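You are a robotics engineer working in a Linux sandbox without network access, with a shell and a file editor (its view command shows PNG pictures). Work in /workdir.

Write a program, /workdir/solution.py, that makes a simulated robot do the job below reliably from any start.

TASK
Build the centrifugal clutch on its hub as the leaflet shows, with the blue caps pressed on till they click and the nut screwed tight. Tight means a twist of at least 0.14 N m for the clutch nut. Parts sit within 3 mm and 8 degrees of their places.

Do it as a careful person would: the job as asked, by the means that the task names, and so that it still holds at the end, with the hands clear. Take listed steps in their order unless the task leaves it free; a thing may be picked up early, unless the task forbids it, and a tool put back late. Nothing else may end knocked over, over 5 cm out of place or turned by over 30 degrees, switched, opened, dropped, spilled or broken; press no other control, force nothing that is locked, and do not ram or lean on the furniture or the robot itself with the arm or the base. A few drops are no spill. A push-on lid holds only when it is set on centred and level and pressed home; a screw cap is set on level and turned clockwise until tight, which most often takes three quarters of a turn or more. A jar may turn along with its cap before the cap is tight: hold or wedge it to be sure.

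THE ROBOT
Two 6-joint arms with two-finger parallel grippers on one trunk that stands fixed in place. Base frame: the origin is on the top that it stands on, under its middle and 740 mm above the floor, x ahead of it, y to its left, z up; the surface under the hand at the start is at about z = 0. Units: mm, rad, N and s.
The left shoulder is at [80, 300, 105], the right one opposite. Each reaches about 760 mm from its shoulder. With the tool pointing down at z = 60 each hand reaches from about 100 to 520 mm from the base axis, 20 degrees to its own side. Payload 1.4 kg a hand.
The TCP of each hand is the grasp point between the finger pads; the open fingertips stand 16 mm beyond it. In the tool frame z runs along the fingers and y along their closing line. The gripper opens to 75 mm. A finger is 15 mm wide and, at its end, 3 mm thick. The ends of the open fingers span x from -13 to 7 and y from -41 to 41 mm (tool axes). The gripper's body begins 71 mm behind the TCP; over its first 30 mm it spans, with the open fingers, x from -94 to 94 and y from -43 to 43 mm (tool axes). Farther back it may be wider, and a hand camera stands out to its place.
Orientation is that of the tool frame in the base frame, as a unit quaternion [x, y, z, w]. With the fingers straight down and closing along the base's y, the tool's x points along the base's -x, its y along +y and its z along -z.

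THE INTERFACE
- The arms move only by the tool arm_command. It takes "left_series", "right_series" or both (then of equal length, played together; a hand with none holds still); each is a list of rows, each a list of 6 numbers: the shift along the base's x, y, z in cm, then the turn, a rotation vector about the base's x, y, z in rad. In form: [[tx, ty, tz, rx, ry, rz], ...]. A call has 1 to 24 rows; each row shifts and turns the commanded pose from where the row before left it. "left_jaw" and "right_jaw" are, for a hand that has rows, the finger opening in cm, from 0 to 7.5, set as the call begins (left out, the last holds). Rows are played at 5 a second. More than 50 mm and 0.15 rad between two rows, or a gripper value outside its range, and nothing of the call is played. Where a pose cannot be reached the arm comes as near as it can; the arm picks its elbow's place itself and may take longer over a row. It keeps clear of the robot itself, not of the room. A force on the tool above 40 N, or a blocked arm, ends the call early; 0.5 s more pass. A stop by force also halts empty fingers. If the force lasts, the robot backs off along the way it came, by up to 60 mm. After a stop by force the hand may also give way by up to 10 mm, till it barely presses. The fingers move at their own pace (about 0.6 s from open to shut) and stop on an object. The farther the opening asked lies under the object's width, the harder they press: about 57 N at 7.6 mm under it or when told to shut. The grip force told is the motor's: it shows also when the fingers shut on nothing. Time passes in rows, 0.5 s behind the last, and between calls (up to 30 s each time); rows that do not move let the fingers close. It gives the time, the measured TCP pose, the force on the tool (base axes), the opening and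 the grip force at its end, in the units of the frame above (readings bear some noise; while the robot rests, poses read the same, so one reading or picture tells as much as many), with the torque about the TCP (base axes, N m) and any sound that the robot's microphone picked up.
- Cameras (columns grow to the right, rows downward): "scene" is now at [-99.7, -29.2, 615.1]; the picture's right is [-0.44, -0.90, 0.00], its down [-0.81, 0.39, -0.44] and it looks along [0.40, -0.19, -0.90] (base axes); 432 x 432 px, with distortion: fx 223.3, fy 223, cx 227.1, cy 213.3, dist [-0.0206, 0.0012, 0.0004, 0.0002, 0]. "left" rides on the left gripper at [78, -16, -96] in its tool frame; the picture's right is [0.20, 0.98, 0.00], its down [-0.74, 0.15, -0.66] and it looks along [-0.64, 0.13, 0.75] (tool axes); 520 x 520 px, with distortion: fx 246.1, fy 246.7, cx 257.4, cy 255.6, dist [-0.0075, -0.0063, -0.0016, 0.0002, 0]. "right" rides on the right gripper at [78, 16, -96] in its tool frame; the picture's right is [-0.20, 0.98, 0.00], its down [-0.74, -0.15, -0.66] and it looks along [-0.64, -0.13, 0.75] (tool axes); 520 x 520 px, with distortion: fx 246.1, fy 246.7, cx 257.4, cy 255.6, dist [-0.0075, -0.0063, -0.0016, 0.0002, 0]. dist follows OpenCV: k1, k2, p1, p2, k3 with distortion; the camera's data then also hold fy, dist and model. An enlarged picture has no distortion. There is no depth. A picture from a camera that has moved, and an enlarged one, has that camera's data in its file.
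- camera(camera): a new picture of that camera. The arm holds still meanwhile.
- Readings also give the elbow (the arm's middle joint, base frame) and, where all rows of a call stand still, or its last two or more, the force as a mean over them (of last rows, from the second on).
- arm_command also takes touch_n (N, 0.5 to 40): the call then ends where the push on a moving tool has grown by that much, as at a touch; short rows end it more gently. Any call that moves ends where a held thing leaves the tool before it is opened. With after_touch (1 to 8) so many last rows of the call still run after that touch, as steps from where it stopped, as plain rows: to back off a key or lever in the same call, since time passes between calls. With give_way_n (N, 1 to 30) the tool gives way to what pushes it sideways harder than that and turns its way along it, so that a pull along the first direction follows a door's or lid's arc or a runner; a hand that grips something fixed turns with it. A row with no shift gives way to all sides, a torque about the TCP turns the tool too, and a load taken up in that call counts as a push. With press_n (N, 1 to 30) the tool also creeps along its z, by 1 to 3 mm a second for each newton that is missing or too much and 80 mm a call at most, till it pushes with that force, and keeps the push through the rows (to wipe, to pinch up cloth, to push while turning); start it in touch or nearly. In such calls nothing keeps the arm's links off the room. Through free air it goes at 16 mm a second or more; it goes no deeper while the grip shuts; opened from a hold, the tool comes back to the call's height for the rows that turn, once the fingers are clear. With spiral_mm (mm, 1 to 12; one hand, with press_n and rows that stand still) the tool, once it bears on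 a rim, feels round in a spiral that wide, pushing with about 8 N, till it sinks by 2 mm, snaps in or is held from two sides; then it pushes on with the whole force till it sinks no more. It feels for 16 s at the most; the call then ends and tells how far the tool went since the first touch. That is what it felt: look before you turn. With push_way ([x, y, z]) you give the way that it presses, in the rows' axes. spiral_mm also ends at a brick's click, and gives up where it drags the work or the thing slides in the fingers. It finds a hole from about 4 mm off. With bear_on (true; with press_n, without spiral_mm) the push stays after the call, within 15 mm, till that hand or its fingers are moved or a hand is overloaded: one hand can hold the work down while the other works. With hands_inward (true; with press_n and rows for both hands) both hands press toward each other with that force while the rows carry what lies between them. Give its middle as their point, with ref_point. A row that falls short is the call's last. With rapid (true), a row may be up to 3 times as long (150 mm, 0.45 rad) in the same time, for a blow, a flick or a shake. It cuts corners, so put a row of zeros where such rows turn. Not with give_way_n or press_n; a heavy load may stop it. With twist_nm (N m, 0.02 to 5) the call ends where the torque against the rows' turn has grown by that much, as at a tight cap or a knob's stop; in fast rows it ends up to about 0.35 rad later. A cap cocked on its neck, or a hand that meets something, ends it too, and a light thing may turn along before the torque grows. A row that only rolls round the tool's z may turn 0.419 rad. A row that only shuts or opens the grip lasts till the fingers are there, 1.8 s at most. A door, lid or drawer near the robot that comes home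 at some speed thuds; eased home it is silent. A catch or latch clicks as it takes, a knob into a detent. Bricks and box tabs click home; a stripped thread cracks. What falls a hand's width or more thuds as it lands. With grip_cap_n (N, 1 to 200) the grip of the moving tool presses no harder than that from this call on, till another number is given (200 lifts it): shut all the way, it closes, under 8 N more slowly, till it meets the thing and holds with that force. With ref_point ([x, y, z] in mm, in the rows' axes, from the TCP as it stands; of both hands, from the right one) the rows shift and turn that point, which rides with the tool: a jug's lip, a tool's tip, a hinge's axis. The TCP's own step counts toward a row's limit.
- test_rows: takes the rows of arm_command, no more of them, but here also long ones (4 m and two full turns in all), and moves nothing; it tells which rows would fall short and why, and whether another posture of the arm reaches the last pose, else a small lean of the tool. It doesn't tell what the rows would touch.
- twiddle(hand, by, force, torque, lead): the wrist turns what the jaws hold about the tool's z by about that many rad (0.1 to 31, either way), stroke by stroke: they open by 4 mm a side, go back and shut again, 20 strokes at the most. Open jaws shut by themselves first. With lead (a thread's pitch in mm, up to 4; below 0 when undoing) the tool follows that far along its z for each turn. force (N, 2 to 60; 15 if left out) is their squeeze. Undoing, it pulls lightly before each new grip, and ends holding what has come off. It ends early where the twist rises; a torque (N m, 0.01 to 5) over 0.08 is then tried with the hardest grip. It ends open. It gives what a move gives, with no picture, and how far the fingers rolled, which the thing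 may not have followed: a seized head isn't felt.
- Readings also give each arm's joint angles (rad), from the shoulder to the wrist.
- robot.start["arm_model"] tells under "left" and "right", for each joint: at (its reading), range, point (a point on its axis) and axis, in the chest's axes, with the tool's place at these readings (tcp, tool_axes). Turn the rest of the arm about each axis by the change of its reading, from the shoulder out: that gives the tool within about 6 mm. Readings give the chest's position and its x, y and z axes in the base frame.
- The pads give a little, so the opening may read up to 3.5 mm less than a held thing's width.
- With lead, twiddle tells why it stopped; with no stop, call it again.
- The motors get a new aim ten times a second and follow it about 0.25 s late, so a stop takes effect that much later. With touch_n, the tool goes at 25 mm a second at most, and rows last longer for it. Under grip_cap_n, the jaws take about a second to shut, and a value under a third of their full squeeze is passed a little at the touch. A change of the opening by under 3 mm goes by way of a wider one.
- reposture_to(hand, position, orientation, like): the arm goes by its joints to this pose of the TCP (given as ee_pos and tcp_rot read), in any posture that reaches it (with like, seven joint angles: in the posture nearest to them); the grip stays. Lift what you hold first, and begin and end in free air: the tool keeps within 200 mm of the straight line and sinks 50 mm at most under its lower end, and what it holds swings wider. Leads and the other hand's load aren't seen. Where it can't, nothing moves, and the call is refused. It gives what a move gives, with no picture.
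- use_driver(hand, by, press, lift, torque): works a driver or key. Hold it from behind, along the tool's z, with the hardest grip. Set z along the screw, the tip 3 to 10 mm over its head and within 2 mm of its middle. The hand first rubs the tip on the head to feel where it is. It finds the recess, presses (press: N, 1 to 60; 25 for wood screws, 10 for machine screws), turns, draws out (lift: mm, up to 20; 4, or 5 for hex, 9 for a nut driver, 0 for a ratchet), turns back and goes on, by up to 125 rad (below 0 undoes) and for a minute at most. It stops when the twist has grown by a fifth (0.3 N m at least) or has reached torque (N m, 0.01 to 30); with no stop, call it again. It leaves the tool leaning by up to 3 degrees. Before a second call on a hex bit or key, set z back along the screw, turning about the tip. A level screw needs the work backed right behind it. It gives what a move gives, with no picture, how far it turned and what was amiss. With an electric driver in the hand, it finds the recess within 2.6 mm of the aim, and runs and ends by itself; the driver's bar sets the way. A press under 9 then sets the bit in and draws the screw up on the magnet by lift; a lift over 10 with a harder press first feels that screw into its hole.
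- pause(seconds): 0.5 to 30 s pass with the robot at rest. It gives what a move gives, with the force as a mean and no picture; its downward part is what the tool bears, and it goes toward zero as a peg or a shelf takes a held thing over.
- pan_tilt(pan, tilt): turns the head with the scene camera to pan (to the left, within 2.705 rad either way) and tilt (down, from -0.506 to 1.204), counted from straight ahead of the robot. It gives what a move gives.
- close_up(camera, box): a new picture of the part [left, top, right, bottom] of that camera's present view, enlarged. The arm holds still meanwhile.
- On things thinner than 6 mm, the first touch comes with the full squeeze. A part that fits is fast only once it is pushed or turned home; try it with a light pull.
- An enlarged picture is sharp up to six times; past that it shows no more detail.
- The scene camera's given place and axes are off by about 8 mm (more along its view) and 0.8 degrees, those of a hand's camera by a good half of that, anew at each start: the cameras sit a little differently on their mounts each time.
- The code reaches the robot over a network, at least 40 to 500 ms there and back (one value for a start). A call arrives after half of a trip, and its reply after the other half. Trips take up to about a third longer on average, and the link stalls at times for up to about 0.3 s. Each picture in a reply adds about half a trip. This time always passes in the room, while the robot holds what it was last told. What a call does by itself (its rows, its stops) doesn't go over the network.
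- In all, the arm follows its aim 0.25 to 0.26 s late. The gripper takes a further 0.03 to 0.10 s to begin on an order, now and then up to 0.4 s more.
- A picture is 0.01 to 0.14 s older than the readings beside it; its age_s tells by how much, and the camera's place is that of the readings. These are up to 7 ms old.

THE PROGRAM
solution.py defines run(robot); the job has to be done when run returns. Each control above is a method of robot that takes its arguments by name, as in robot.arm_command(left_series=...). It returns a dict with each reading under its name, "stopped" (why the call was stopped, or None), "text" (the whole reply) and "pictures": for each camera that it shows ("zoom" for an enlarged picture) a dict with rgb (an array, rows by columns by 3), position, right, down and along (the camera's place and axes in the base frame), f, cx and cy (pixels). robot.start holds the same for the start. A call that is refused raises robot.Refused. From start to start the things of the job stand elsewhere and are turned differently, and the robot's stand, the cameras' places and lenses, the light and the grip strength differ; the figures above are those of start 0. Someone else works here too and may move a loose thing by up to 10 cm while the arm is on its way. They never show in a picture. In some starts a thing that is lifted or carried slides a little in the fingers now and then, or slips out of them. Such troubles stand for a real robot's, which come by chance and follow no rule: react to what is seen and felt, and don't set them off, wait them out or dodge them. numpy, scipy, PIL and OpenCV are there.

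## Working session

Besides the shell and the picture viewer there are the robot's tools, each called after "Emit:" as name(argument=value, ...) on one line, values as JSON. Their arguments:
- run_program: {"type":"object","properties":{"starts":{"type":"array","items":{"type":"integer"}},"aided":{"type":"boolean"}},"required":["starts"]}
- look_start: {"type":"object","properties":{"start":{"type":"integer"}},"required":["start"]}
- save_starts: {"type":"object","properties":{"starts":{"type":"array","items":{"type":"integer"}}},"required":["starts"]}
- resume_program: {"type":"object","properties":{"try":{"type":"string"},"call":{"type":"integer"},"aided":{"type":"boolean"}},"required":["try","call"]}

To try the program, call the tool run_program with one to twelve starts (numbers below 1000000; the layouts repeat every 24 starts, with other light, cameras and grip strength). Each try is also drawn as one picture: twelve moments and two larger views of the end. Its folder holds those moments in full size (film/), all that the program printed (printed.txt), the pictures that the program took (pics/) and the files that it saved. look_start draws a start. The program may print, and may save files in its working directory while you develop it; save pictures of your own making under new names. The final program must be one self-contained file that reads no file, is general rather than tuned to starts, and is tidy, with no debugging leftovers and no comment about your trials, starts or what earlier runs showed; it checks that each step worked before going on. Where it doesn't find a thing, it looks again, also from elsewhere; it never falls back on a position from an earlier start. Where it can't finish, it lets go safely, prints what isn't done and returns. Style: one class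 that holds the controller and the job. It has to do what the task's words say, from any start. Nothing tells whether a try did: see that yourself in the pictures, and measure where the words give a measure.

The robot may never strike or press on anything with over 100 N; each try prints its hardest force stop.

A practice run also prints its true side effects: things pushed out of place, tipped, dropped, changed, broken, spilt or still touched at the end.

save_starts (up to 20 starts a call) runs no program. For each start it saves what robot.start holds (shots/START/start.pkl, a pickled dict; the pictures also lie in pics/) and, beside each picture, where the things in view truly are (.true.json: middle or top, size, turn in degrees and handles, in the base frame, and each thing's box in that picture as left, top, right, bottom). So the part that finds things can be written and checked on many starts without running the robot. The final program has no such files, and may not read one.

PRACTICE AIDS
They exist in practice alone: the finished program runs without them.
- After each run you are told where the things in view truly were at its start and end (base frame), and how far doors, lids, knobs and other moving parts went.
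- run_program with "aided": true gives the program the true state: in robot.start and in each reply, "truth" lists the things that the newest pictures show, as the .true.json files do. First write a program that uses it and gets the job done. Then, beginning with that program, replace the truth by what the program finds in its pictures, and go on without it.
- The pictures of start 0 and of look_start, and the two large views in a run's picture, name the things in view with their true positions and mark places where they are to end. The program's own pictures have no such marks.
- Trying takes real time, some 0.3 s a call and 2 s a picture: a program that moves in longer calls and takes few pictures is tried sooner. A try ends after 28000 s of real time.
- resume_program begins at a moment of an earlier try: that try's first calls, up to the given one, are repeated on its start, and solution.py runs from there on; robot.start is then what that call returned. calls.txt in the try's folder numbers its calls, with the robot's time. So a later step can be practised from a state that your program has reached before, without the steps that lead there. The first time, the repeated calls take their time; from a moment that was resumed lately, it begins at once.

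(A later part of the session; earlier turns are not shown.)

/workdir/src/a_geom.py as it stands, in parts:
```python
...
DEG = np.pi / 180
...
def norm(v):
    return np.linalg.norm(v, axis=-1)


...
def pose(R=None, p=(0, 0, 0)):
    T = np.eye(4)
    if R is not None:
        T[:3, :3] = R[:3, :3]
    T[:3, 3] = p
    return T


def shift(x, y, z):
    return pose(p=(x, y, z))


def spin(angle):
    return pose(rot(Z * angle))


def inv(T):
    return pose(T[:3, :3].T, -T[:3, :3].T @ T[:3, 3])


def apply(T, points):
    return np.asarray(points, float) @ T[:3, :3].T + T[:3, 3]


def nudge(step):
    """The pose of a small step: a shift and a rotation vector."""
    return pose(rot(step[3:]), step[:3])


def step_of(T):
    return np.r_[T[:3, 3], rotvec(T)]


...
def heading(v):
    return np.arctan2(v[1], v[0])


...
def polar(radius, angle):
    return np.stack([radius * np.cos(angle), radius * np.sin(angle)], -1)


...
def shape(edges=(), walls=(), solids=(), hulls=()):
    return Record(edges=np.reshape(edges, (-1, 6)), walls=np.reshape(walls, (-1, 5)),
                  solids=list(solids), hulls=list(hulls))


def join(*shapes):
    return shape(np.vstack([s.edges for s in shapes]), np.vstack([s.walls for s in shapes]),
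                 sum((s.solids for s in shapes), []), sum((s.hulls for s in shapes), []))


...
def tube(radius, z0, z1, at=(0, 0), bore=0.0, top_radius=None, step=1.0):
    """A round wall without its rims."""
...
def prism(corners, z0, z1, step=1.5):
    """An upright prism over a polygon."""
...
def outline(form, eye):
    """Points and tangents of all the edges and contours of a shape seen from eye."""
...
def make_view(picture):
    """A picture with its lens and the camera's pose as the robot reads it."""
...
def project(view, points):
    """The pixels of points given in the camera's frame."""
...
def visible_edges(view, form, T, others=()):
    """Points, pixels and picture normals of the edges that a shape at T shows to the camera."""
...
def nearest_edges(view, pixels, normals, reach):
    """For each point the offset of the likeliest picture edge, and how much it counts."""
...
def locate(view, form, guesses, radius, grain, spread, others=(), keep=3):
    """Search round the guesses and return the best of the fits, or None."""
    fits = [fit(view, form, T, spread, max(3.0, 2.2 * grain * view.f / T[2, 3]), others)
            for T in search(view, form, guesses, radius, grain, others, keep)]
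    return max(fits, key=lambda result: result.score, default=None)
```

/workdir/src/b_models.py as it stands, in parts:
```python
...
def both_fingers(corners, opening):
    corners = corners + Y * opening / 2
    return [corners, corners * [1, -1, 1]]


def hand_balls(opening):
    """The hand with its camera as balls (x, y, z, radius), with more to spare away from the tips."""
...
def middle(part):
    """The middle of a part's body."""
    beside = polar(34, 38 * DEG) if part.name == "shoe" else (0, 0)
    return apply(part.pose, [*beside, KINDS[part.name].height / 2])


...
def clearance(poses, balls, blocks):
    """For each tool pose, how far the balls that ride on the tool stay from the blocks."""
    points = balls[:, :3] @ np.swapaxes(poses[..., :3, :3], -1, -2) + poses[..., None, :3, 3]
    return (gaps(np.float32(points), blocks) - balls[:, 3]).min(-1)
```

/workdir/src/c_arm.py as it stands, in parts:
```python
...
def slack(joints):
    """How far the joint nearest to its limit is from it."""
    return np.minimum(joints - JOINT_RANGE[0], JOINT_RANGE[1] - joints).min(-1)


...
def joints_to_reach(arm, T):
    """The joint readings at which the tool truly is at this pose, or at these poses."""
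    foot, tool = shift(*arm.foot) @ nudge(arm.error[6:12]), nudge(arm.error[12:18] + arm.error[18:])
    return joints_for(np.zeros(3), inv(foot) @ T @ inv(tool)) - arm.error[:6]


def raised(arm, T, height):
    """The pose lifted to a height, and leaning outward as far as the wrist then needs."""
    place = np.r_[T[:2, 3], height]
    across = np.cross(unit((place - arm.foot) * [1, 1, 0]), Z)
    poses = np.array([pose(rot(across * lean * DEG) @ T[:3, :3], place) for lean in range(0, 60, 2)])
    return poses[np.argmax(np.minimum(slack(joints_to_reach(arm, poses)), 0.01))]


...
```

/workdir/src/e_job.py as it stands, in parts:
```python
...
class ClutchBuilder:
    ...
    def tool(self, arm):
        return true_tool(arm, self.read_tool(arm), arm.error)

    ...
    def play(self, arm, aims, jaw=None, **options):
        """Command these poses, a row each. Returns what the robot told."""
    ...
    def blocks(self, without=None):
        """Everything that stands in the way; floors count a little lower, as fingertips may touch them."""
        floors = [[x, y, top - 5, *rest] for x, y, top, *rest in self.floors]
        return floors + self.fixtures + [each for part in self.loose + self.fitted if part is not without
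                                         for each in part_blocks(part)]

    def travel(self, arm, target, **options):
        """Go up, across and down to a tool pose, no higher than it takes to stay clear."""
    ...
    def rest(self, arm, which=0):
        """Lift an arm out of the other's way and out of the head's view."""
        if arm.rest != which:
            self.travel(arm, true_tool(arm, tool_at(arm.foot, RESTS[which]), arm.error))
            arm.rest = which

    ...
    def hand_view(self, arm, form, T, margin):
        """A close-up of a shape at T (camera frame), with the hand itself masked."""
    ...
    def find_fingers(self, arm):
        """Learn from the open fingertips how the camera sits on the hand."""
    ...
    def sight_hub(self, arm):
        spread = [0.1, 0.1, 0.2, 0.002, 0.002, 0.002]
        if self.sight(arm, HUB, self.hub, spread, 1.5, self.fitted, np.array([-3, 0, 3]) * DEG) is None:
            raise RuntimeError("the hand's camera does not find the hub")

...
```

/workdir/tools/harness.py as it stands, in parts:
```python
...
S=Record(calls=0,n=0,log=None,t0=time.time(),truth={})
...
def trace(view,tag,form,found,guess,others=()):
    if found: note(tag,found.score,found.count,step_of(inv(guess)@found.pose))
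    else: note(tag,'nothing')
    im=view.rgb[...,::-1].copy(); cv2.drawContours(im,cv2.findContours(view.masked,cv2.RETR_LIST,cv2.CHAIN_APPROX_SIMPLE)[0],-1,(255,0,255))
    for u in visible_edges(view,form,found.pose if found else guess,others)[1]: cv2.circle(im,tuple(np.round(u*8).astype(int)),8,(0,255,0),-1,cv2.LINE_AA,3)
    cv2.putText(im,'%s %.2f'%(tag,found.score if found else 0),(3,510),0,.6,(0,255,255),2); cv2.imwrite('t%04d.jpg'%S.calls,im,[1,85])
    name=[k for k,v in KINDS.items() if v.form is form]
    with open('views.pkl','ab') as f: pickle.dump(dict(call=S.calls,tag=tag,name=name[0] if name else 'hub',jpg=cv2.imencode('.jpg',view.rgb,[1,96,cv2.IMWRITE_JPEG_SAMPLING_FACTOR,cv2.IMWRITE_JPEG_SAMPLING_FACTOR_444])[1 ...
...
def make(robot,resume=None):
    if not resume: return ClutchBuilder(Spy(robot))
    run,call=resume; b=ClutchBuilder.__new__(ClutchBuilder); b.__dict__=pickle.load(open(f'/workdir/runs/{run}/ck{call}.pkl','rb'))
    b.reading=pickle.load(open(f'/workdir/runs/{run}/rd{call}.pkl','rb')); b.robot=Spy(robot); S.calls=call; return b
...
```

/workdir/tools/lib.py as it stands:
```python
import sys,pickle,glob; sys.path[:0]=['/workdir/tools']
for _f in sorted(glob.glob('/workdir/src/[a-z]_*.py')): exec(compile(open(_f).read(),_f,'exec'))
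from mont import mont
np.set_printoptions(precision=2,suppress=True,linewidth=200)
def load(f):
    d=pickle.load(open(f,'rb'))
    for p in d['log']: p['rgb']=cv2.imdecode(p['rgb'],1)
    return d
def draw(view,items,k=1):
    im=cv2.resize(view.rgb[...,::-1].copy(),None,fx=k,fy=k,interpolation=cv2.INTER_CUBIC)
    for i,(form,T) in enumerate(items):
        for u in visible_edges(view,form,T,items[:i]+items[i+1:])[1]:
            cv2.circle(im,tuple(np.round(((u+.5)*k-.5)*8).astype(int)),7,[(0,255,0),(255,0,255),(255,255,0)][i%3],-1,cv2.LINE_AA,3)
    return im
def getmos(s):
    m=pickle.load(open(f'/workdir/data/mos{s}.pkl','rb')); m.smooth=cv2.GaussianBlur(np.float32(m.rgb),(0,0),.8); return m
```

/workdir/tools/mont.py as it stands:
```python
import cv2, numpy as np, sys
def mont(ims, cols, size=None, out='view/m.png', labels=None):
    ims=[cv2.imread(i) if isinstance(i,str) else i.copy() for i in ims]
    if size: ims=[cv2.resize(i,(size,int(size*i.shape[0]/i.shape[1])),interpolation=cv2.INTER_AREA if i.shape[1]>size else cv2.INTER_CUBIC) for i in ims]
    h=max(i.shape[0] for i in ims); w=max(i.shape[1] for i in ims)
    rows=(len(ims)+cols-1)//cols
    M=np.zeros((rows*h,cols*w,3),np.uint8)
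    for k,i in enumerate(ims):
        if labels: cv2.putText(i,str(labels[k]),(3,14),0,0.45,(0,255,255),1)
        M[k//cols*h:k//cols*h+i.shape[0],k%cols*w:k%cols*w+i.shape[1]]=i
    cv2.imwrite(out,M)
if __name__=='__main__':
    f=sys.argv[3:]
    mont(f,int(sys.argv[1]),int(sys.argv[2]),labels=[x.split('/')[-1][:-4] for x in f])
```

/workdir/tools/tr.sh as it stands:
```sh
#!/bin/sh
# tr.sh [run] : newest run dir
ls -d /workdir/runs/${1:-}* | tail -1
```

Emit:
run_program(starts=[0], aided=true)

```text
start 0: the program ran to its end; ended at 165 s after 105 calls; force stops 0; side effects: none; picture: runs/015_start0/film.png
truly, at the start (base frame, mm): clutch shoe middle [165.0, -340.0, 8.0], turned -107.0 degrees; clutch shoe middle [434.0, -150.0, 8.0], turned 77.0 degrees; bronze pivot bush middle [255.0, 162.0, 17.0], turned -33.0 degrees; clutch shoe middle [249.0, -364.0, 8.0], turned -4.0 degrees; side plate middle [129.0, -520.0, 6.0], turned 174.0 degrees; needle bearing middle [311.0, -258.0, 24.0], turned 56.0 degrees; sprocket drum middle [451.0, -295.0, 24.0], turned 9.0 degrees; thrust washer middle [313.0, 38.0, 16.0], turned -103.0 degrees; blue retaining cap middle [250.0, 111.0, 14.0], turned -120.0 degrees; blue retaining cap middle [106.0, 170.0, 5.0], turned 134.0 degrees; clutch nut middle [264.0, -263.0, 8.0], turned 19.0 degrees; hand cleaner tin middle [665.0, 270.0, 50.0], turned -100.0 degrees; clutch leaflet middle [629.0, -130.0, 133.0], turned -90.0 degrees; rusty recoil spring middle [570.0, 520.0, 7.0], turned -90.0 degrees; scrap tray middle [170.0, 515.0, 14.0], turned -90.0 degrees; gasket set carton middle [675.0, -630.0, 55.0], turned -94.0 degrees
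truly, at the end (base frame, mm): bronze pivot bush middle [337.0, -104.0, 47.0], turned -65.0 degrees; rubber damper middle [324.0, -110.0, 45.0], turned 46.0 degrees; bronze pivot bush middle [319.0, -166.0, 47.0], turned 135.0 degrees; rubber damper middle [374.0, -33.0, 7.0], turned 96.0 degrees; clutch shoe middle [434.0, -150.0, 8.0], turned 77.0 degrees; bronze pivot bush middle [274.0, -119.0, 47.0], turned -57.0 degrees; rubber damper middle [413.0, -11.0, 7.0], turned -162.0 degrees; side plate middle [129.0, -520.0, 6.0], turned 174.0 degrees; needle bearing middle [311.0, -258.0, 24.0], turned 56.0 degrees; sprocket drum middle [451.0, -295.0, 24.0], turned 9.0 degrees; thrust washer middle [313.0, 38.0, 16.0], turned -103.0 degrees; blue retaining cap middle [448.0, 11.0, 5.0], turned -28.0 degrees; blue retaining cap middle [250.0, 111.0, 14.0], turned -120.0 degrees; blue retaining cap middle [106.0, 170.0, 5.0], turned 134.0 degrees; clutch nut middle [264.0, -263.0, 8.0], turned 19.0 degrees; clutch leaflet middle [629.0, -130.0, 133.0], turned -90.0 degrees
```

```bash
cd /workdir; cat $(tools/tr.sh)/trace.txt | head -120
```

```text
1 fingers 0.87 208 [-3.6 3.8 6.4 0.0 0.0 -0.0]
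2 fingers 0.80 208 [-4.1 -3.5 6.3 -0.2 -0.0 0.1]
2 CK t=2 clock 0.00
2 PLAN bush 0.56
6 sight 15.0 0.74 175 [-4.3 7.3 2.4 0.5 0.9 0.1]
8 sight 3.1 0.86 175 [0.5 -0.1 -0.2 -0.1 0.1 0.0]
10 pick bush [-0.3 0.0 0.4 -0.0 -0.2 0.0]
11 grip 10.50 30.40
13 load 0.91 69 [-1.2 -0.2 0.1 0.5 -0.1 -0.0]
15 sight 5.8 0.83 968 [-2.8 1.9 -3.0 0.2 0.8 -0.3]
17 load 0.93 65 [0.2 -0.0 0.2 -0.1 -0.2 0.0]
18 sight 0.9 0.80 885 [-0.0 -1.0 -0.1 -0.0 0.1 -0.2]
18 hover [0.2 -0.4 31.8 -0.1 0.3 0.1] [-0.4 0.1 0.4] 10.50
22 settled [0.4 0.1 29.3 -0.1 -0.0 0.1] [-1.4 -1.0 -0.1] 10.50
23 entered [1.0 0.0 19.5 -0.1 -0.2 0.1] [-3.5 -1.4 -0.6] 10.50
24 seated [1.1 0.5 2.0 -0.0 -0.0 0.2] [1.8 1.1 6.7] 10.50
28 sight 1.4 0.71 175 [2.4 -0.2 4.0 0.1 1.4 -0.0]
28 FITTED bush [1.5 -0.2 2.6 0.1 1.4 0.0]
28 CK t=30 clock 46.50
28 PLAN bush 0.92
30 sight 3.9 0.83 175 [-2.5 -0.8 4.5 0.0 -0.3 0.0]
32 sight 2.2 0.82 177 [-0.7 -0.1 -0.5 0.2 -0.0 0.0]
34 pick bush [0.3 -0.1 1.7 -0.1 0.3 0.1]
35 grip 10.80 29.10
37 load 0.92 64 [-3.0 -0.2 -0.2 0.1 1.1 0.0]
39 sight 1.5 0.80 945 [-0.6 -0.4 -2.0 0.1 0.2 -0.0]
41 load 0.93 64 [-0.0 0.0 -0.1 0.0 -0.0 -0.0]
42 sight 0.8 0.77 696 [-0.2 0.3 -0.4 -0.1 -0.0 0.2]
42 hover [-1.8 0.3 31.5 0.2 0.3 -0.1] [0.2 0.3 0.4] 10.80
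48 settled [-0.3 0.2 30.6 0.1 -0.1 -0.5] [1.6 1.3 -0.3] 10.80
49 entered [0.2 0.4 20.0 0.2 0.1 -0.3] [0.6 0.0 -0.1] 10.80
50 seated [0.7 0.7 0.6 0.2 0.2 -0.4] [-1.0 1.0 5.8] 10.80
54 sight 1.4 0.71 175 [2.3 -0.2 3.1 0.1 1.6 0.0]
54 FITTED bush [1.5 -0.1 2.0 0.1 1.6 0.0]
54 CK t=59 clock 85.50
54 PLAN bush 0.98
56 sight 3.3 0.82 175 [-0.8 2.8 2.3 1.4 -0.6 -0.0]
58 sight 1.7 0.83 177 [-0.4 0.2 -0.3 0.1 -0.1 -0.0]
60 pick bush [0.1 -0.8 0.2 0.2 0.3 0.2]
61 grip 10.80 29.70
63 load 0.70 67 [0.5 -0.3 -0.1 1.2 1.1 -0.0]
65 sight 1.4 0.84 753 [0.2 -1.4 -1.9 -0.2 -0.1 -0.1]
67 load 0.93 68 [-1.3 0.2 -1.4 -0.1 -1.1 -0.0]
68 sight 0.8 0.82 732 [-0.3 0.1 0.2 0.0 0.2 0.2]
68 hover [-2.1 -0.9 29.0 0.1 -1.0 0.1] [0.7 0.3 0.9] 10.80
74 settled [-0.8 0.0 29.6 0.1 -1.0 -0.1] [1.0 0.2 1.4] 10.80
75 entered [1.1 0.7 18.1 0.1 -1.1 -0.2] [3.1 2.7 1.3] 10.80
76 seated [0.7 0.6 1.5 -0.0 -0.6 0.0] [4.1 1.9 5.3] 10.80
80 sight 1.4 0.72 175 [1.9 -0.1 3.0 0.1 1.6 0.0]
80 FITTED bush [1.2 -0.1 2.0 0.1 1.6 0.0]
80 CK t=88 clock 123.90
80 PLAN damper 0.61
82 sight 3.2 0.78 167 [-1.1 5.5 -6.6 1.2 -0.1 -0.0]
84 sight 1.5 0.70 167 [-0.4 0.3 0.9 0.9 0.2 0.0]
88 pick damper [-0.7 0.1 -0.6 0.1 -0.6 0.0]
89 grip 10.50 18.10
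91 load 0.59 73 [0.3 0.7 -0.9 0.5 -0.0 0.0]
93 sight 1.4 0.85 875 [-1.9 -0.4 -1.2 -0.0 0.2 -0.2]
95 load 0.56 75 [-0.2 0.1 -0.3 0.4 -0.3 0.0]
96 sight 0.8 0.81 787 [-0.3 -0.4 0.1 -0.0 -0.0 -0.0]
96 hover [-1.0 -0.5 18.7 0.5 -0.0 0.4] [0.1 0.6 0.0] 10.50
97 settled [-0.2 -0.4 16.8 0.5 -0.2 0.3] [-0.4 0.2 0.0] 10.50
98 entered [0.2 -0.2 9.6 0.5 -0.1 0.3] [0.7 0.8 2.5] 10.50
99 entered [0.1 -0.0 9.7 0.5 -0.2 0.3] [3.6 4.6 3.4] 10.50
101 seated [-0.1 0.6 9.0 0.8 0.6 0.1] [1.0 2.8 8.5] 10.50
105 sight 1.3 0.23 167 [0.4 -3.6 -0.4 0.2 0.7 0.0]
105 Traceback (most recent call last):
  File "/workdir/tools/harness.py", line 42, in go
    try: f()
         ~^^
  File "/workdir/src/e_job.py", line 380, in build
    self.fit_next(name, seats, entries)
    ~~~~~~~~~~~~~^^^^^^^^^^^^^^^^^^^^^^
  File "/workdir/src/e_job.py", line 363, in fit_next
    self.fit_part(plan, entries)
    ~~~~~~~~~~~~~^^^^^^^^^^^^^^^
  File "/workdir/src/e_job.py", line 328, in fit_part
    self.sight_part(arm, part, 1)
    ~~~~~~~~~~~~~~~^^^^^^^^^^^^^^
  File "/workdir/src/e_job.py", line 192, in sight_part
    raise RuntimeError(f"the {part.name} is not where it was")
RuntimeError: the damper is not where it was

105 END t=120
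```

```bash
cd /workdir; cat > tools/v.sh <<'E'
#!/bin/bash
# v.sh run cols size calls...
d=$(/workdir/tools/tr.sh $1); c=$2; s=$3; shift 3; f=""
for n in "$@"; do f="$f $d/t$(printf %04d $n).jpg"; done
cd /workdir; python3 tools/mont.py $c $s $f
E
chmod +x tools/v.sh; tools/v.sh 015 3 440 17 18 28 95 96 105
```

```text
(no output)
```

View /workdir/view/m.png

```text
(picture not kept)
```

```bash
cd /workdir
cat tools/geofit.py tools/fitparts.py; cat > tools/scale.py <<'E'
from lib import *
d=load('data/geo.pkl'); L=d['log']; P=pickle.load(open('data/poses0.pkl','rb')); TR=[t for t in pickle.load(open('data/truth.pkl','rb'))[0] if t['kind'] in KINDS]
W=shift(311.7,-125.4,0)@spin(44*DEG)
at=dict(drum=(451,-295),shoe=(434,-150),bearing=(311,-258),nut=(264,-263),plate=(129,-520),damper=(179,-110),bush=(104,-54),cap=(250,111),washer=(313,38))
for a,b in zip(L,L[1:]):
    if not a['tag'].endswith('_all'): continue
    k=b['tag']; v=make_view(a); z=make_view(b); st=a['state']; h=a['cam']; M=inv(v.pose)@pose(Rotation.from_quat(st[h+'_tcp_rot']).as_matrix(),st[h+'_ee_pos'])
    for hull in both_fingers(FINGER_TIP,75)+both_fingers(FINGER_ROOT,75)+[PALM]: cv2.fillConvexPoly(v.masked,cv2.convexHull(np.int32(project(v,apply(M,hull)))),1)
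    G=inv(v.pose)@W
    if G[2,3]<50: continue
    f=locate(v,HUB,[shift(*G[:3,3]*k)@G@spin(a*DEG) for k in(-.06,-.03,0,.03,.06) for a in(-4,0,4)],30,2,[15,15,15,.07,.07,.07],keep=4)
    if not f or f.score<.6: continue
    T=min(zip(TR,P),key=lambda x:norm(np.array(x[0]['centre'][:2])-at[k]))[1]; G=f.pose@inv(W)@T; S=KINDS[k]
    r=locate(z,S.form,[shift(*G[:3,3]*q)@G for q in(-.03,0,.03)],12,S.grain,[5,5,5,.05 if k=='washer' else .001,.05 if k=='washer' else .001,.1])
    X_=inv(f.pose)@r.pose; eye=inv(f.pose)[:3,3]; print(k,'%.2f %d %.2f'%(f.score,f.count,r.score),X_[:3,3],'scale %.3f'%((eye[2]-T[2,3])/(eye[2]-X_[2,3])))
E
python3 tools/scale.py
```

```text
import sys; sys.path[:0]=['tools','src']
import pickle
from a_geom import *
from dev import load
from mont import mont
from scipy.spatial import cKDTree
def draw(view,items,crop=None,k=1):
    im=cv2.resize(view.rgb[...,::-1].copy(),None,fx=k,fy=k,interpolation=cv2.INTER_CUBIC)
    for i,(form,T) in enumerate(items):
        for u in visible_edges(view,form,T,items[:i]+items[i+1:])[1]:
            cv2.circle(im,tuple(np.round(((u+.5)*k-.5)*8).astype(int)),8,[(0,255,0),(255,0,255),(255,255,0)][i%3],-1,cv2.LINE_AA,3)
    return im
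def geofit(build,P,free,views,Ts,reaches=(8,6,4,3,2.5,2.5),sig=1.0):
    P=dict(P); P0=dict(P); n=len(free)
    for reach in reaches:
        form=build(P); pert=[build({**P,k:P[k]+1e-4}) for k in free]
        H=np.zeros((n+6*len(views),)*2); g=np.zeros(len(H))
        for i,(v,T) in enumerate(zip(views,Ts)):
            eye=inv(T)[:3,3]; pts,px,nr=visible_edges(v,form,T); off,w=nearest_edges(v,px,nr,reach)
            E=outline(form,eye)[:,:3]; idx=cKDTree(E).query(pts)[1]
            seen=apply(T,pts); pull=np.c_[nr,-(nr*seen[:,:2]).sum(1)/seen[:,2]]*v.f/seen[:,2:]@T[:3,:3]
            J=np.zeros((len(pts),len(H))); J[:,n+6*i:n+6*i+6]=np.c_[pull,np.cross(pts,pull)]
            for j,f2 in enumerate(pert):
                E2=outline(f2,eye)[:,:3]
                if len(E2)==len(E): J[:,j]=((E2-E)[idx]*pull).sum(1)/1e-4
            w=w/(1+(off/(.5*reach))**2)**2/reach**2
            H+=J.T@(J*w[:,None]); g+=J.T@(w*off)
        d=np.r_[np.full(n,1/sig**2),np.tile([.01,.01,.01,10,10,10],len(views))]
        g[:n]-=np.array([P[k]-P0[k] for k in free])/sig**2*.1
        s=np.linalg.solve(H+np.diag(d),g)
        for j,k in enumerate(free): P[k]+=s[j]
        Ts=[T@nudge(s[n+6*i:n+6*i+6]) for i,T in enumerate(Ts)]
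    print({k:round(float(P[k]),2) for k in free},[round(fit(v,build(P),T,[1,1,1,.02,.02,.02],2.5).score,2).item() for v,T in zip(views,Ts)])
    return P,Ts
from geofit import *
def sleeve(p):
    S=[tube(p['r'],0,p['h']-p['c']),rim(p['r'],p['b']),rim(p['r'],p['h']-p['c']),rim(p['t'],p['h'])]
    if 'i' in p: S.append(rim(p['i'],p['h']))
    return join(*S)
def bearing(p): return join(tube(p['r'],0,p['h']),rim(p['t'],0),rim(p['t'],p['h']),rim(p['i'],p['h']))
def nut(p): return join(prism(polar(p['r'],(30+60*np.arange(6))*DEG),0,p['h'],1.03),rim(p['i'],p['h']))
def plate(p): return join(tube(p['r'],0,p['t'],bore=p['i']),rim(p['r'],0),rim(p['r'],p['t']),tube(p['o'],0,p['h'],bore=p['i']),rim(p['o'],p['t']),rim(p['o'],p['h']),rim(p['i'],p['h']),rim(p['i'],0),*[rim(p['hr'],p['t'],polar(p['R'],(p['a']+120*k)*DEG)) for k in range(3)])
def drum(p):
    a=(p['a']+np.arange(48)//4*30+np.tile([-p['w'],-2,2,p['w']],12))*DEG
    return join(tube(p['r'],0,p['t']),rim(p['r'],0),rim(p['r2'],p['t']),prism(polar(np.tile([p['root'],p['tip'],p['tip'],p['root']],12),a),p['s0'],p['s1'],2.9),tube(p['o'],p['t'],p['h']),rim(p['o'],p['h']),rim(p['i'],p['h']))
def shoe(p):
    a=np.linspace(p['a0'],p['a1'],15)*DEG; b=np.linspace(p['l0'],p['l1'],13)*DEG
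    return join(prism(np.r_[polar(p['ro'],a),polar(p['ri'],a[::-1])],0,p['h']),prism(np.r_[polar(p['rl'],b),polar(p['ro']-1,b[::-1])],p['lz0'],p['lz']),rim(p['h1'],p['h'],polar(37.7,0)),rim(p['h2'],p['h'],polar(37.7,60*DEG)))
M=dict(bush=(sleeve,dict(r=6,h=16,c=.8,t=5.2,i=4,b=.4),'h'),damper=(sleeve,dict(r=6,h=14,c=1.2,t=4.8,i=3,b=.5),'h'),cap=(sleeve,dict(r=6.5,h=10,c=1.1,t=5.6,b=0),'h'),washer=(sleeve,dict(r=14,h=3,c=.4,t=13.5,i=5.5,b=.2),'r'),
 bearing=(bearing,dict(r=11.1,t=11.1,h=48,i=8.1),'h'),nut=(nut,dict(r=10.97,h=15,i=5.2),'r'),plate=(plate,dict(r=47,t=2,i=20,o=22,h=11,hr=4.3,R=37.7,a=0),'R'),
 drum=(drum,dict(r=55,r2=55,t=34,a=0,w=10,root=17,tip=21.5,s0=40,s1=45,o=13.5,i=11.7,h=48),'h'),shoe=(shoe,dict(a0=-13,a1=93,l0=14,l1=91,ro=47,ri=27,rl=50,h=16,lz0=1,lz=15,h1=6.5,h2=6.5),''))
d=load('data/geo.pkl'); truth=pickle.load(open('data/truth.pkl','rb'))[0]; out=[]; R={}
for kind,(b,P,fix) in M.items():
    V=[make_view(p) for p in d['log'] if p['tag']==kind]
    t=min([t for t in truth if t['kind']==kind],key=lambda t:norm(on_plane(V[0],[260,260],10)[0]-t['centre']))
    W=shift(*t['centre'][:2],t['centre'][2]-P['h']/2)@spin(t['yaw']*DEG); G=[W]
    if kind=='shoe': G=[W@spin(a*DEG)@shift(*-polar(33,40*DEG),0) for a in range(0,360,5)]
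    if kind=='plate': G=[W@spin(a*DEG) for a in range(0,120,4)]
    if kind=='drum': G=[W@spin(a*DEG) for a in range(0,30,5)]
    if kind=='washer': G=[W@pose(rot([*polar(27*DEG,a*DEG),0])) for a in range(0,360,20)]
    gr=dict(shoe=1.2,plate=1.5,drum=1.5,bearing=.8,washer=.6).get(kind,.4)
    Ts=[locate(v,b(P),[inv(v.pose)@shift(0,0,dz)@g for g in G for dz in(-10,-5,0,5)],25,gr,[5,5,5,.03,.03,.1],keep=8).pose for v in V]
    print(kind,end=' '); P,Ts=geofit(b,P,[k for k in P if k not in(fix,'b')],V,Ts,reaches=(14,12,10,8,6,5,4,3,3,2.5,2.5),sig=3); R[kind]=P
    im=draw(V[1],[(b(P),Ts[1])]); out.append(im)
mont(out,5,400); pickle.dump(R,open('data/partfit.pkl','wb'))
drum 0.88 371 0.72 [ -13.59 -217.2     0.94] scale 1.005
shoe 0.79 735 0.78 [  74.64 -132.09   -0.18] scale 0.998
shoe 0.84 473 0.87 [  74.8  -132.51   -0.06] scale 1.000
bearing 0.71 634 0.81 [-88.6  -92.81   1.38] scale 1.010
bearing 0.72 652 0.85 [-88.66 -92.95   1.52] scale 1.009
bearing 0.68 265 0.53 [-87.96 -93.26   0.19] scale 1.001
nut 0.77 796 0.89 [-125.27  -63.45    1.36] scale 1.008
nut 0.76 873 0.87 [-125.95  -63.54    2.  ] scale 1.014
nut 0.75 831 0.92 [-126.8   -63.5     2.47] scale 1.014
damper 0.72 674 0.75 [-79.54 106.13  -1.28] scale 0.991
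damper 0.73 808 0.57 [-76.96 106.42  -0.64] scale 0.994
damper 0.86 215 0.61 [-78.23 108.13  -4.35] scale 0.969
damper 0.73 556 0.70 [-78.36 105.22  -1.96] scale 0.986
bush 0.98 21 0.35 [-101.65  205.36    8.28] scale 1.059
bush 0.94 56 0.46 [-108.47  197.     10.48] scale 1.099
bush 0.76 587 0.76 [-96.43 202.12   5.97] scale 1.048
cap 0.64 436 0.84 [124.84 216.21  12.23] scale 1.022
cap 0.71 421 0.71 [121.77 208.83   4.82] scale 0.961
cap 0.92 75 0.78 [132.68 221.16  13.41] scale 1.030
washer 0.74 412 0.78 [118.24 119.02  15.32] scale 1.006
washer 0.66 590 0.86 [118.18 119.38  15.19] scale 1.006
washer 0.95 94 0.82 [116.43 126.02  22.66] scale 1.060
washer 0.72 321 0.67 [118.78 118.7   16.84] scale 1.016
```

```bash
cd /workdir; cp solution.py tools/sol_aided0.py; cat > solution.py <<'E'
import sys; sys.path.insert(0,'/workdir/tools')
from sol_aided0 import *
def run(robot):
    b=make(robot); OUT=[]
    def f():
        for a in b.arms: b.find_fingers(a)
        b.survey(); L,R=b.arms
        for arm,c,z in [(R,(385,-30),75),(R,(330,-215),85),(R,(410,-195),85),(L,(370,-5),75)]:
            b.rest(L if arm is R else R); az=heading(np.array(c)-arm.foot[:2])
            for yaw,tilt,lean,dz in [(0,14,0,0),(0,32,0,20),(-60,14,0,10),(60,14,0,10),(-105,10,-15,20),(105,10,-15,20),(105,10,15,30),(-105,10,15,30)]:
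                T=shift(*c,z+dz)@spin(az)@pose(rot(-Y*tilt*DEG))@spin(yaw*DEG)@pose(rot(-Y*lean*DEG)@DOWN)
                while clearance(T,hand_balls(75),b.blocks())<10: T=shift(0,0,8)@T
                T=raised(arm,T,T[2,3])
                if slack(joints_to_reach(arm,T))<0: continue
                b.travel(arm,T); b.play(arm,[arm.aim]*2)
                try: b.sight_hub(arm)
                except RuntimeError: continue
                C=arm.mount@inv(b.tool(arm)); v=b.hand_view(arm,HUB,C@b.hub,3); h=fit(v,HUB,C@b.hub,[5,5,5,.03,.03,.03],5)
                if h.count<450: continue
                for p in b.loose:
                    X_=apply(C,middle(p)); u=project(arm.view,X_)
                    if X_[2]>50 and norm(X_)<260 and 40<u[0]<480 and 30<u[1]<330:
                        v=b.hand_view(arm,KINDS[p.name].form,C@p.pose,8); v.smooth=None
                        OUT.append(Record(name=p.name,at=inv(b.hub)@p.pose,view=v,hub=h))
    go(f); pickle.dump(OUT,open('cal.pkl','wb'))
E
```

```text
(no output)
```

Emit:
run_program(starts=[0], aided=true)

```text
start 0: the program ran to its end; ended at 295 s after 206 calls; force stops 0; side effects: none; picture: runs/016_start0/film.png
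truly, at the start (base frame, mm): clutch shoe middle [165.0, -340.0, 8.0], turned -107.0 degrees; clutch shoe middle [434.0, -150.0, 8.0], turned 77.0 degrees; bronze pivot bush middle [255.0, 162.0, 17.0], turned -33.0 degrees; clutch shoe middle [249.0, -364.0, 8.0], turned -4.0 degrees; side plate middle [129.0, -520.0, 6.0], turned 174.0 degrees; needle bearing middle [311.0, -258.0, 24.0], turned 56.0 degrees; sprocket drum middle [451.0, -295.0, 24.0], turned 9.0 degrees; thrust washer middle [313.0, 38.0, 16.0], turned -103.0 degrees; blue retaining cap middle [250.0, 111.0, 14.0], turned -120.0 degrees; blue retaining cap middle [106.0, 170.0, 5.0], turned 134.0 degrees; clutch nut middle [264.0, -263.0, 8.0], turned 19.0 degrees; hand cleaner tin middle [665.0, 270.0, 50.0], turned -100.0 degrees; clutch leaflet middle [629.0, -130.0, 133.0], turned -90.0 degrees; rusty recoil spring middle [570.0, 520.0, 7.0], turned -90.0 degrees; scrap tray middle [170.0, 515.0, 14.0], turned -90.0 degrees; gasket set carton middle [675.0, -630.0, 55.0], turned -94.0 degrees
truly, at the end (base frame, mm): clutch shoe middle [165.0, -340.0, 8.0], turned -107.0 degrees; clutch shoe middle [434.0, -150.0, 8.0], turned 77.0 degrees; bronze pivot bush middle [255.0, 162.0, 17.0], turned -33.0 degrees; rubber damper middle [413.0, -11.0, 7.0], turned -162.0 degrees; clutch shoe middle [249.0, -364.0, 8.0], turned -4.0 degrees; side plate middle [129.0, -520.0, 6.0], turned 174.0 degrees; needle bearing middle [311.0, -258.0, 24.0], turned 56.0 degrees; sprocket drum middle [451.0, -295.0, 24.0], turned 9.0 degrees; thrust washer middle [313.0, 38.0, 16.0], turned -103.0 degrees; blue retaining cap middle [250.0, 111.0, 14.0], turned -120.0 degrees; blue retaining cap middle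 [106.0, 170.0, 5.0], turned 134.0 degrees; clutch nut middle [264.0, -263.0, 8.0], turned 19.0 degrees; clutch leaflet middle [629.0, -130.0, 133.0], turned -90.0 degrees; hand cleaner tin middle [665.0, 270.0, 50.0], turned -100.0 degrees
```

```bash
cd /workdir; tail -4 $(tools/tr.sh)/trace.txt; cp $(tools/tr.sh)/cal.pkl data/; cat > tools/cal.py <<'E'
from lib import *
from scipy.spatial import cKDTree
D=pickle.load(open('data/cal.pkl','rb'))
def sl(p):
    S=[tube(p['r'],p['b'],p['h']-p['c'],step=1.07),rim(p['r'],p['b']),rim(p['r'],p['h']-p['c']),rim(p['t'],p['h'])]
    if 'i' in p: S.append(rim(p['i'],p['h']))
    return join(*S)
def bearing(p): return join(tube(p['r'],0,p['h'],step=1.07),rim(p['t'],0),rim(p['t'],p['h']),rim(p['i'],p['h']))
def nut(p): return join(prism(polar(p['r'],60*np.arange(6)*DEG),p['b'],p['h'],1.03),rim(p['i'],p['h']))
def scaled(k):
    def f(p):
        s=p['s']/50; F=KINDS[k].form
        return shape(F.edges*[s,s,s,1,1,1],F.walls*[s,s,s,s,1],[Record(**{**o.__dict__,'z0':o.z0*s,'z1':o.z1*s,'radius':o.radius*(s if o.inside is None else 1)}) for o in F.solids])
    return f,dict(s=50)
M=dict(bush=(sl,dict(r=6,h=16,c=.9,t=5.2,i=4.3,b=.2)),damper=(sl,dict(r=6.1,h=14,c=1,t=5,i=2.9,b=.7)),cap=(sl,dict(r=6.5,h=10,c=1.1,t=5.6,b=0)),washer=(sl,dict(r=14,h=2.9,c=.45,t=13.55,i=5.9,b=.2)),
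 bearing=(bearing,dict(r=11.5,t=11.5,h=48.4,i=8.3)),nut=(nut,dict(r=11.1,h=15.2,i=5.3,b=0)),shoe=scaled('shoe'),drum=scaled('drum'))
groups={}
for o in D: groups.setdefault((o.name,round(o.at[0,3])),[]).append(o)
out=[]
for (k,_),O in groups.items():
    if k not in M or len(O)<3: continue
    build,P=M[k]; P=dict(P); G=[]
    for o in O:
        o.view.smooth=cv2.GaussianBlur(np.float32(o.view.rgb),(0,0),.8)
        r=locate(o.view,build(P),[o.hub.pose@o.at],10,KINDS[k].grain,[3,3,1,.01,.01,.05])
        if r and r.score>.55 and r.count>90: o.X=inv(o.hub.pose)@r.pose; G.append(o)
    if len(G)<3: continue
    W=G[0].at.copy(); W[:2,3]=np.median([o.X[:2,3] for o in G],0); G=[o for o in G if norm(o.X[:2,3]-W[:2,3])<2]
    if k in('washer','shoe'): W=G[0].X
    if k=='shoe': W=shift(*W[:2,3],0)@spin(heading(W[:,0]))
    free=[x for x in P if (k,x)!=('washer','b')]; n=len(free); E_=[step_of(inv(W)@o.X)*[1,1,1,0,0,0] for o in G]
    for reach in(8,6,5,4,3,3,3,2.5,2.5):
        form=build(P); pert=[build({**P,x:P[x]+1e-4}) for x in free]; N=n+6+6*len(G); H=np.zeros((N,N)); g=np.zeros(N)
        for i,o in enumerate(G):
            v=o.view; T=o.hub.pose@W@nudge(E_[i]); eye=inv(T)[:3,3]; pts,px,nr=visible_edges(v,form,T); off,w=nearest_edges(v,px,nr,reach)
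            E=outline(form,eye)[:,:3]; idx=cKDTree(E).query(pts)[1]; seen=apply(T,pts); pull=np.c_[nr,-(nr*seen[:,:2]).sum(1)/seen[:,2]]*v.f/seen[:,2:]@T[:3,:3]
            J=np.zeros((len(pts),N)); J[:,n:n+6]=J[:,n+6+6*i:n+12+6*i]=np.c_[pull,np.cross(pts,pull)]
            for j,f2 in enumerate(pert):
                E2=outline(f2,eye)[:,:3]
                if len(E2)==len(E): J[:,j]=((E2-E)[idx]*pull).sum(1)/1e-4
            w=w/(1+(off/(.5*reach))**2)**2/reach**2; H+=J.T@(J*w[:,None]); g+=J.T@(w*off)
        sd=np.tile([.2,.2,.2,.002,.002,.002],len(G)); d=np.r_[np.ones(n),[.01,.01,.01,1,1,1] if k=='washer' else [.01,.01,1e6,1e10,1e10,1],1/sd**2]; g[n+6:]-=np.ravel(E_)/sd**2
        s=np.linalg.solve(H+np.diag(d),g)
        for j,x in enumerate(free): P[x]+=s[j]
        W=W@nudge(s[n:n+6]); E_=list(np.array(E_)+s[n+6:].reshape(-1,6))
    F=[fit(o.view,build(P),o.hub.pose@W@nudge(e),[5,5,5,.05,.05,.02],4) for o,e in zip(G,E_)]
    print(k,len(G),{x:round(float(P[x]),2) for x in P},'score %.2f'%np.mean([f.score for f in F]),'depth err',np.array([norm(f.pose[:3,3])-norm((o.hub.pose@W)[:3,3]) for f,o in zip(F,G)]).round(1))
    i=np.argmin([f.pose[2,3] for f in F]); u=visible_edges(G[i].view,build(P),F[i].pose)[1]; c=(u.min(0)+u.max(0))/2; w=int(np.ptp(u,axis=0).max()+20)
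    out.append(cv2.getRectSubPix(draw(G[i].view,[(build(P),F[i].pose)],3),(3*w,3*w),tuple(3*c)))
mont(out,5,300)
E
python3 tools/cal.py
```

```text
193 sight 1.8 0.93 404 [-1.4 0.4 0.9 -0.3 0.4 -0.0]
197 sight 1.3 0.98 79 [-0.0 -0.4 -0.4 0.1 -0.0 0.2]
202 sight 1.6 0.74 745 [-1.4 -1.0 0.8 -0.2 0.3 0.1]
206 END t=187
bush 6 {'r': 6.0, 'h': 16.62, 'c': 1.01, 't': 5.19, 'i': 4.33, 'b': 1.15} score 0.87 depth err [-0.4 -0.1 -0.  -0.1 -0.2  0.7]
damper 6 {'r': 6.02, 'h': 13.75, 'c': 0.81, 't': 4.93, 'i': 2.83, 'b': 1.32} score 0.78 depth err [ 0.5  0.5 -0.8  0.4  0.7 -0.4]
cap 6 {'r': 6.64, 'h': 10.48, 'c': 1.11, 't': 5.66, 'b': 0.45} score 0.88 depth err [-0.   0.3 -0.6  0.2 -0.4  0.5]
washer 3 {'r': 13.97, 'h': 2.94, 'c': 0.55, 't': 13.56, 'i': 6.04, 'b': 0.2} score 0.84 depth err [-0.4 -1.2  0.3]
bearing 9 {'r': 11.43, 't': 11.53, 'h': 48.12, 'i': 8.31} score 0.86 depth err [ 0.2  0.5 -0.6  0.  -0.7 -0.3  0.2 -0.1  0.3]
shoe 6 {'s': 49.98} score 0.82 depth err [-0.3 -0.   0.8 -1.   2.4  0. ]
nut 5 {'r': 11.07, 'h': 15.61, 'i': 5.25, 'b': 0.64} score 0.87 depth err [-0.3  0.2 -0.2  0.2 -0.6]
drum 3 {'s': 49.8} score 0.72 depth err [ 0.2  0.5 -1. ]
```

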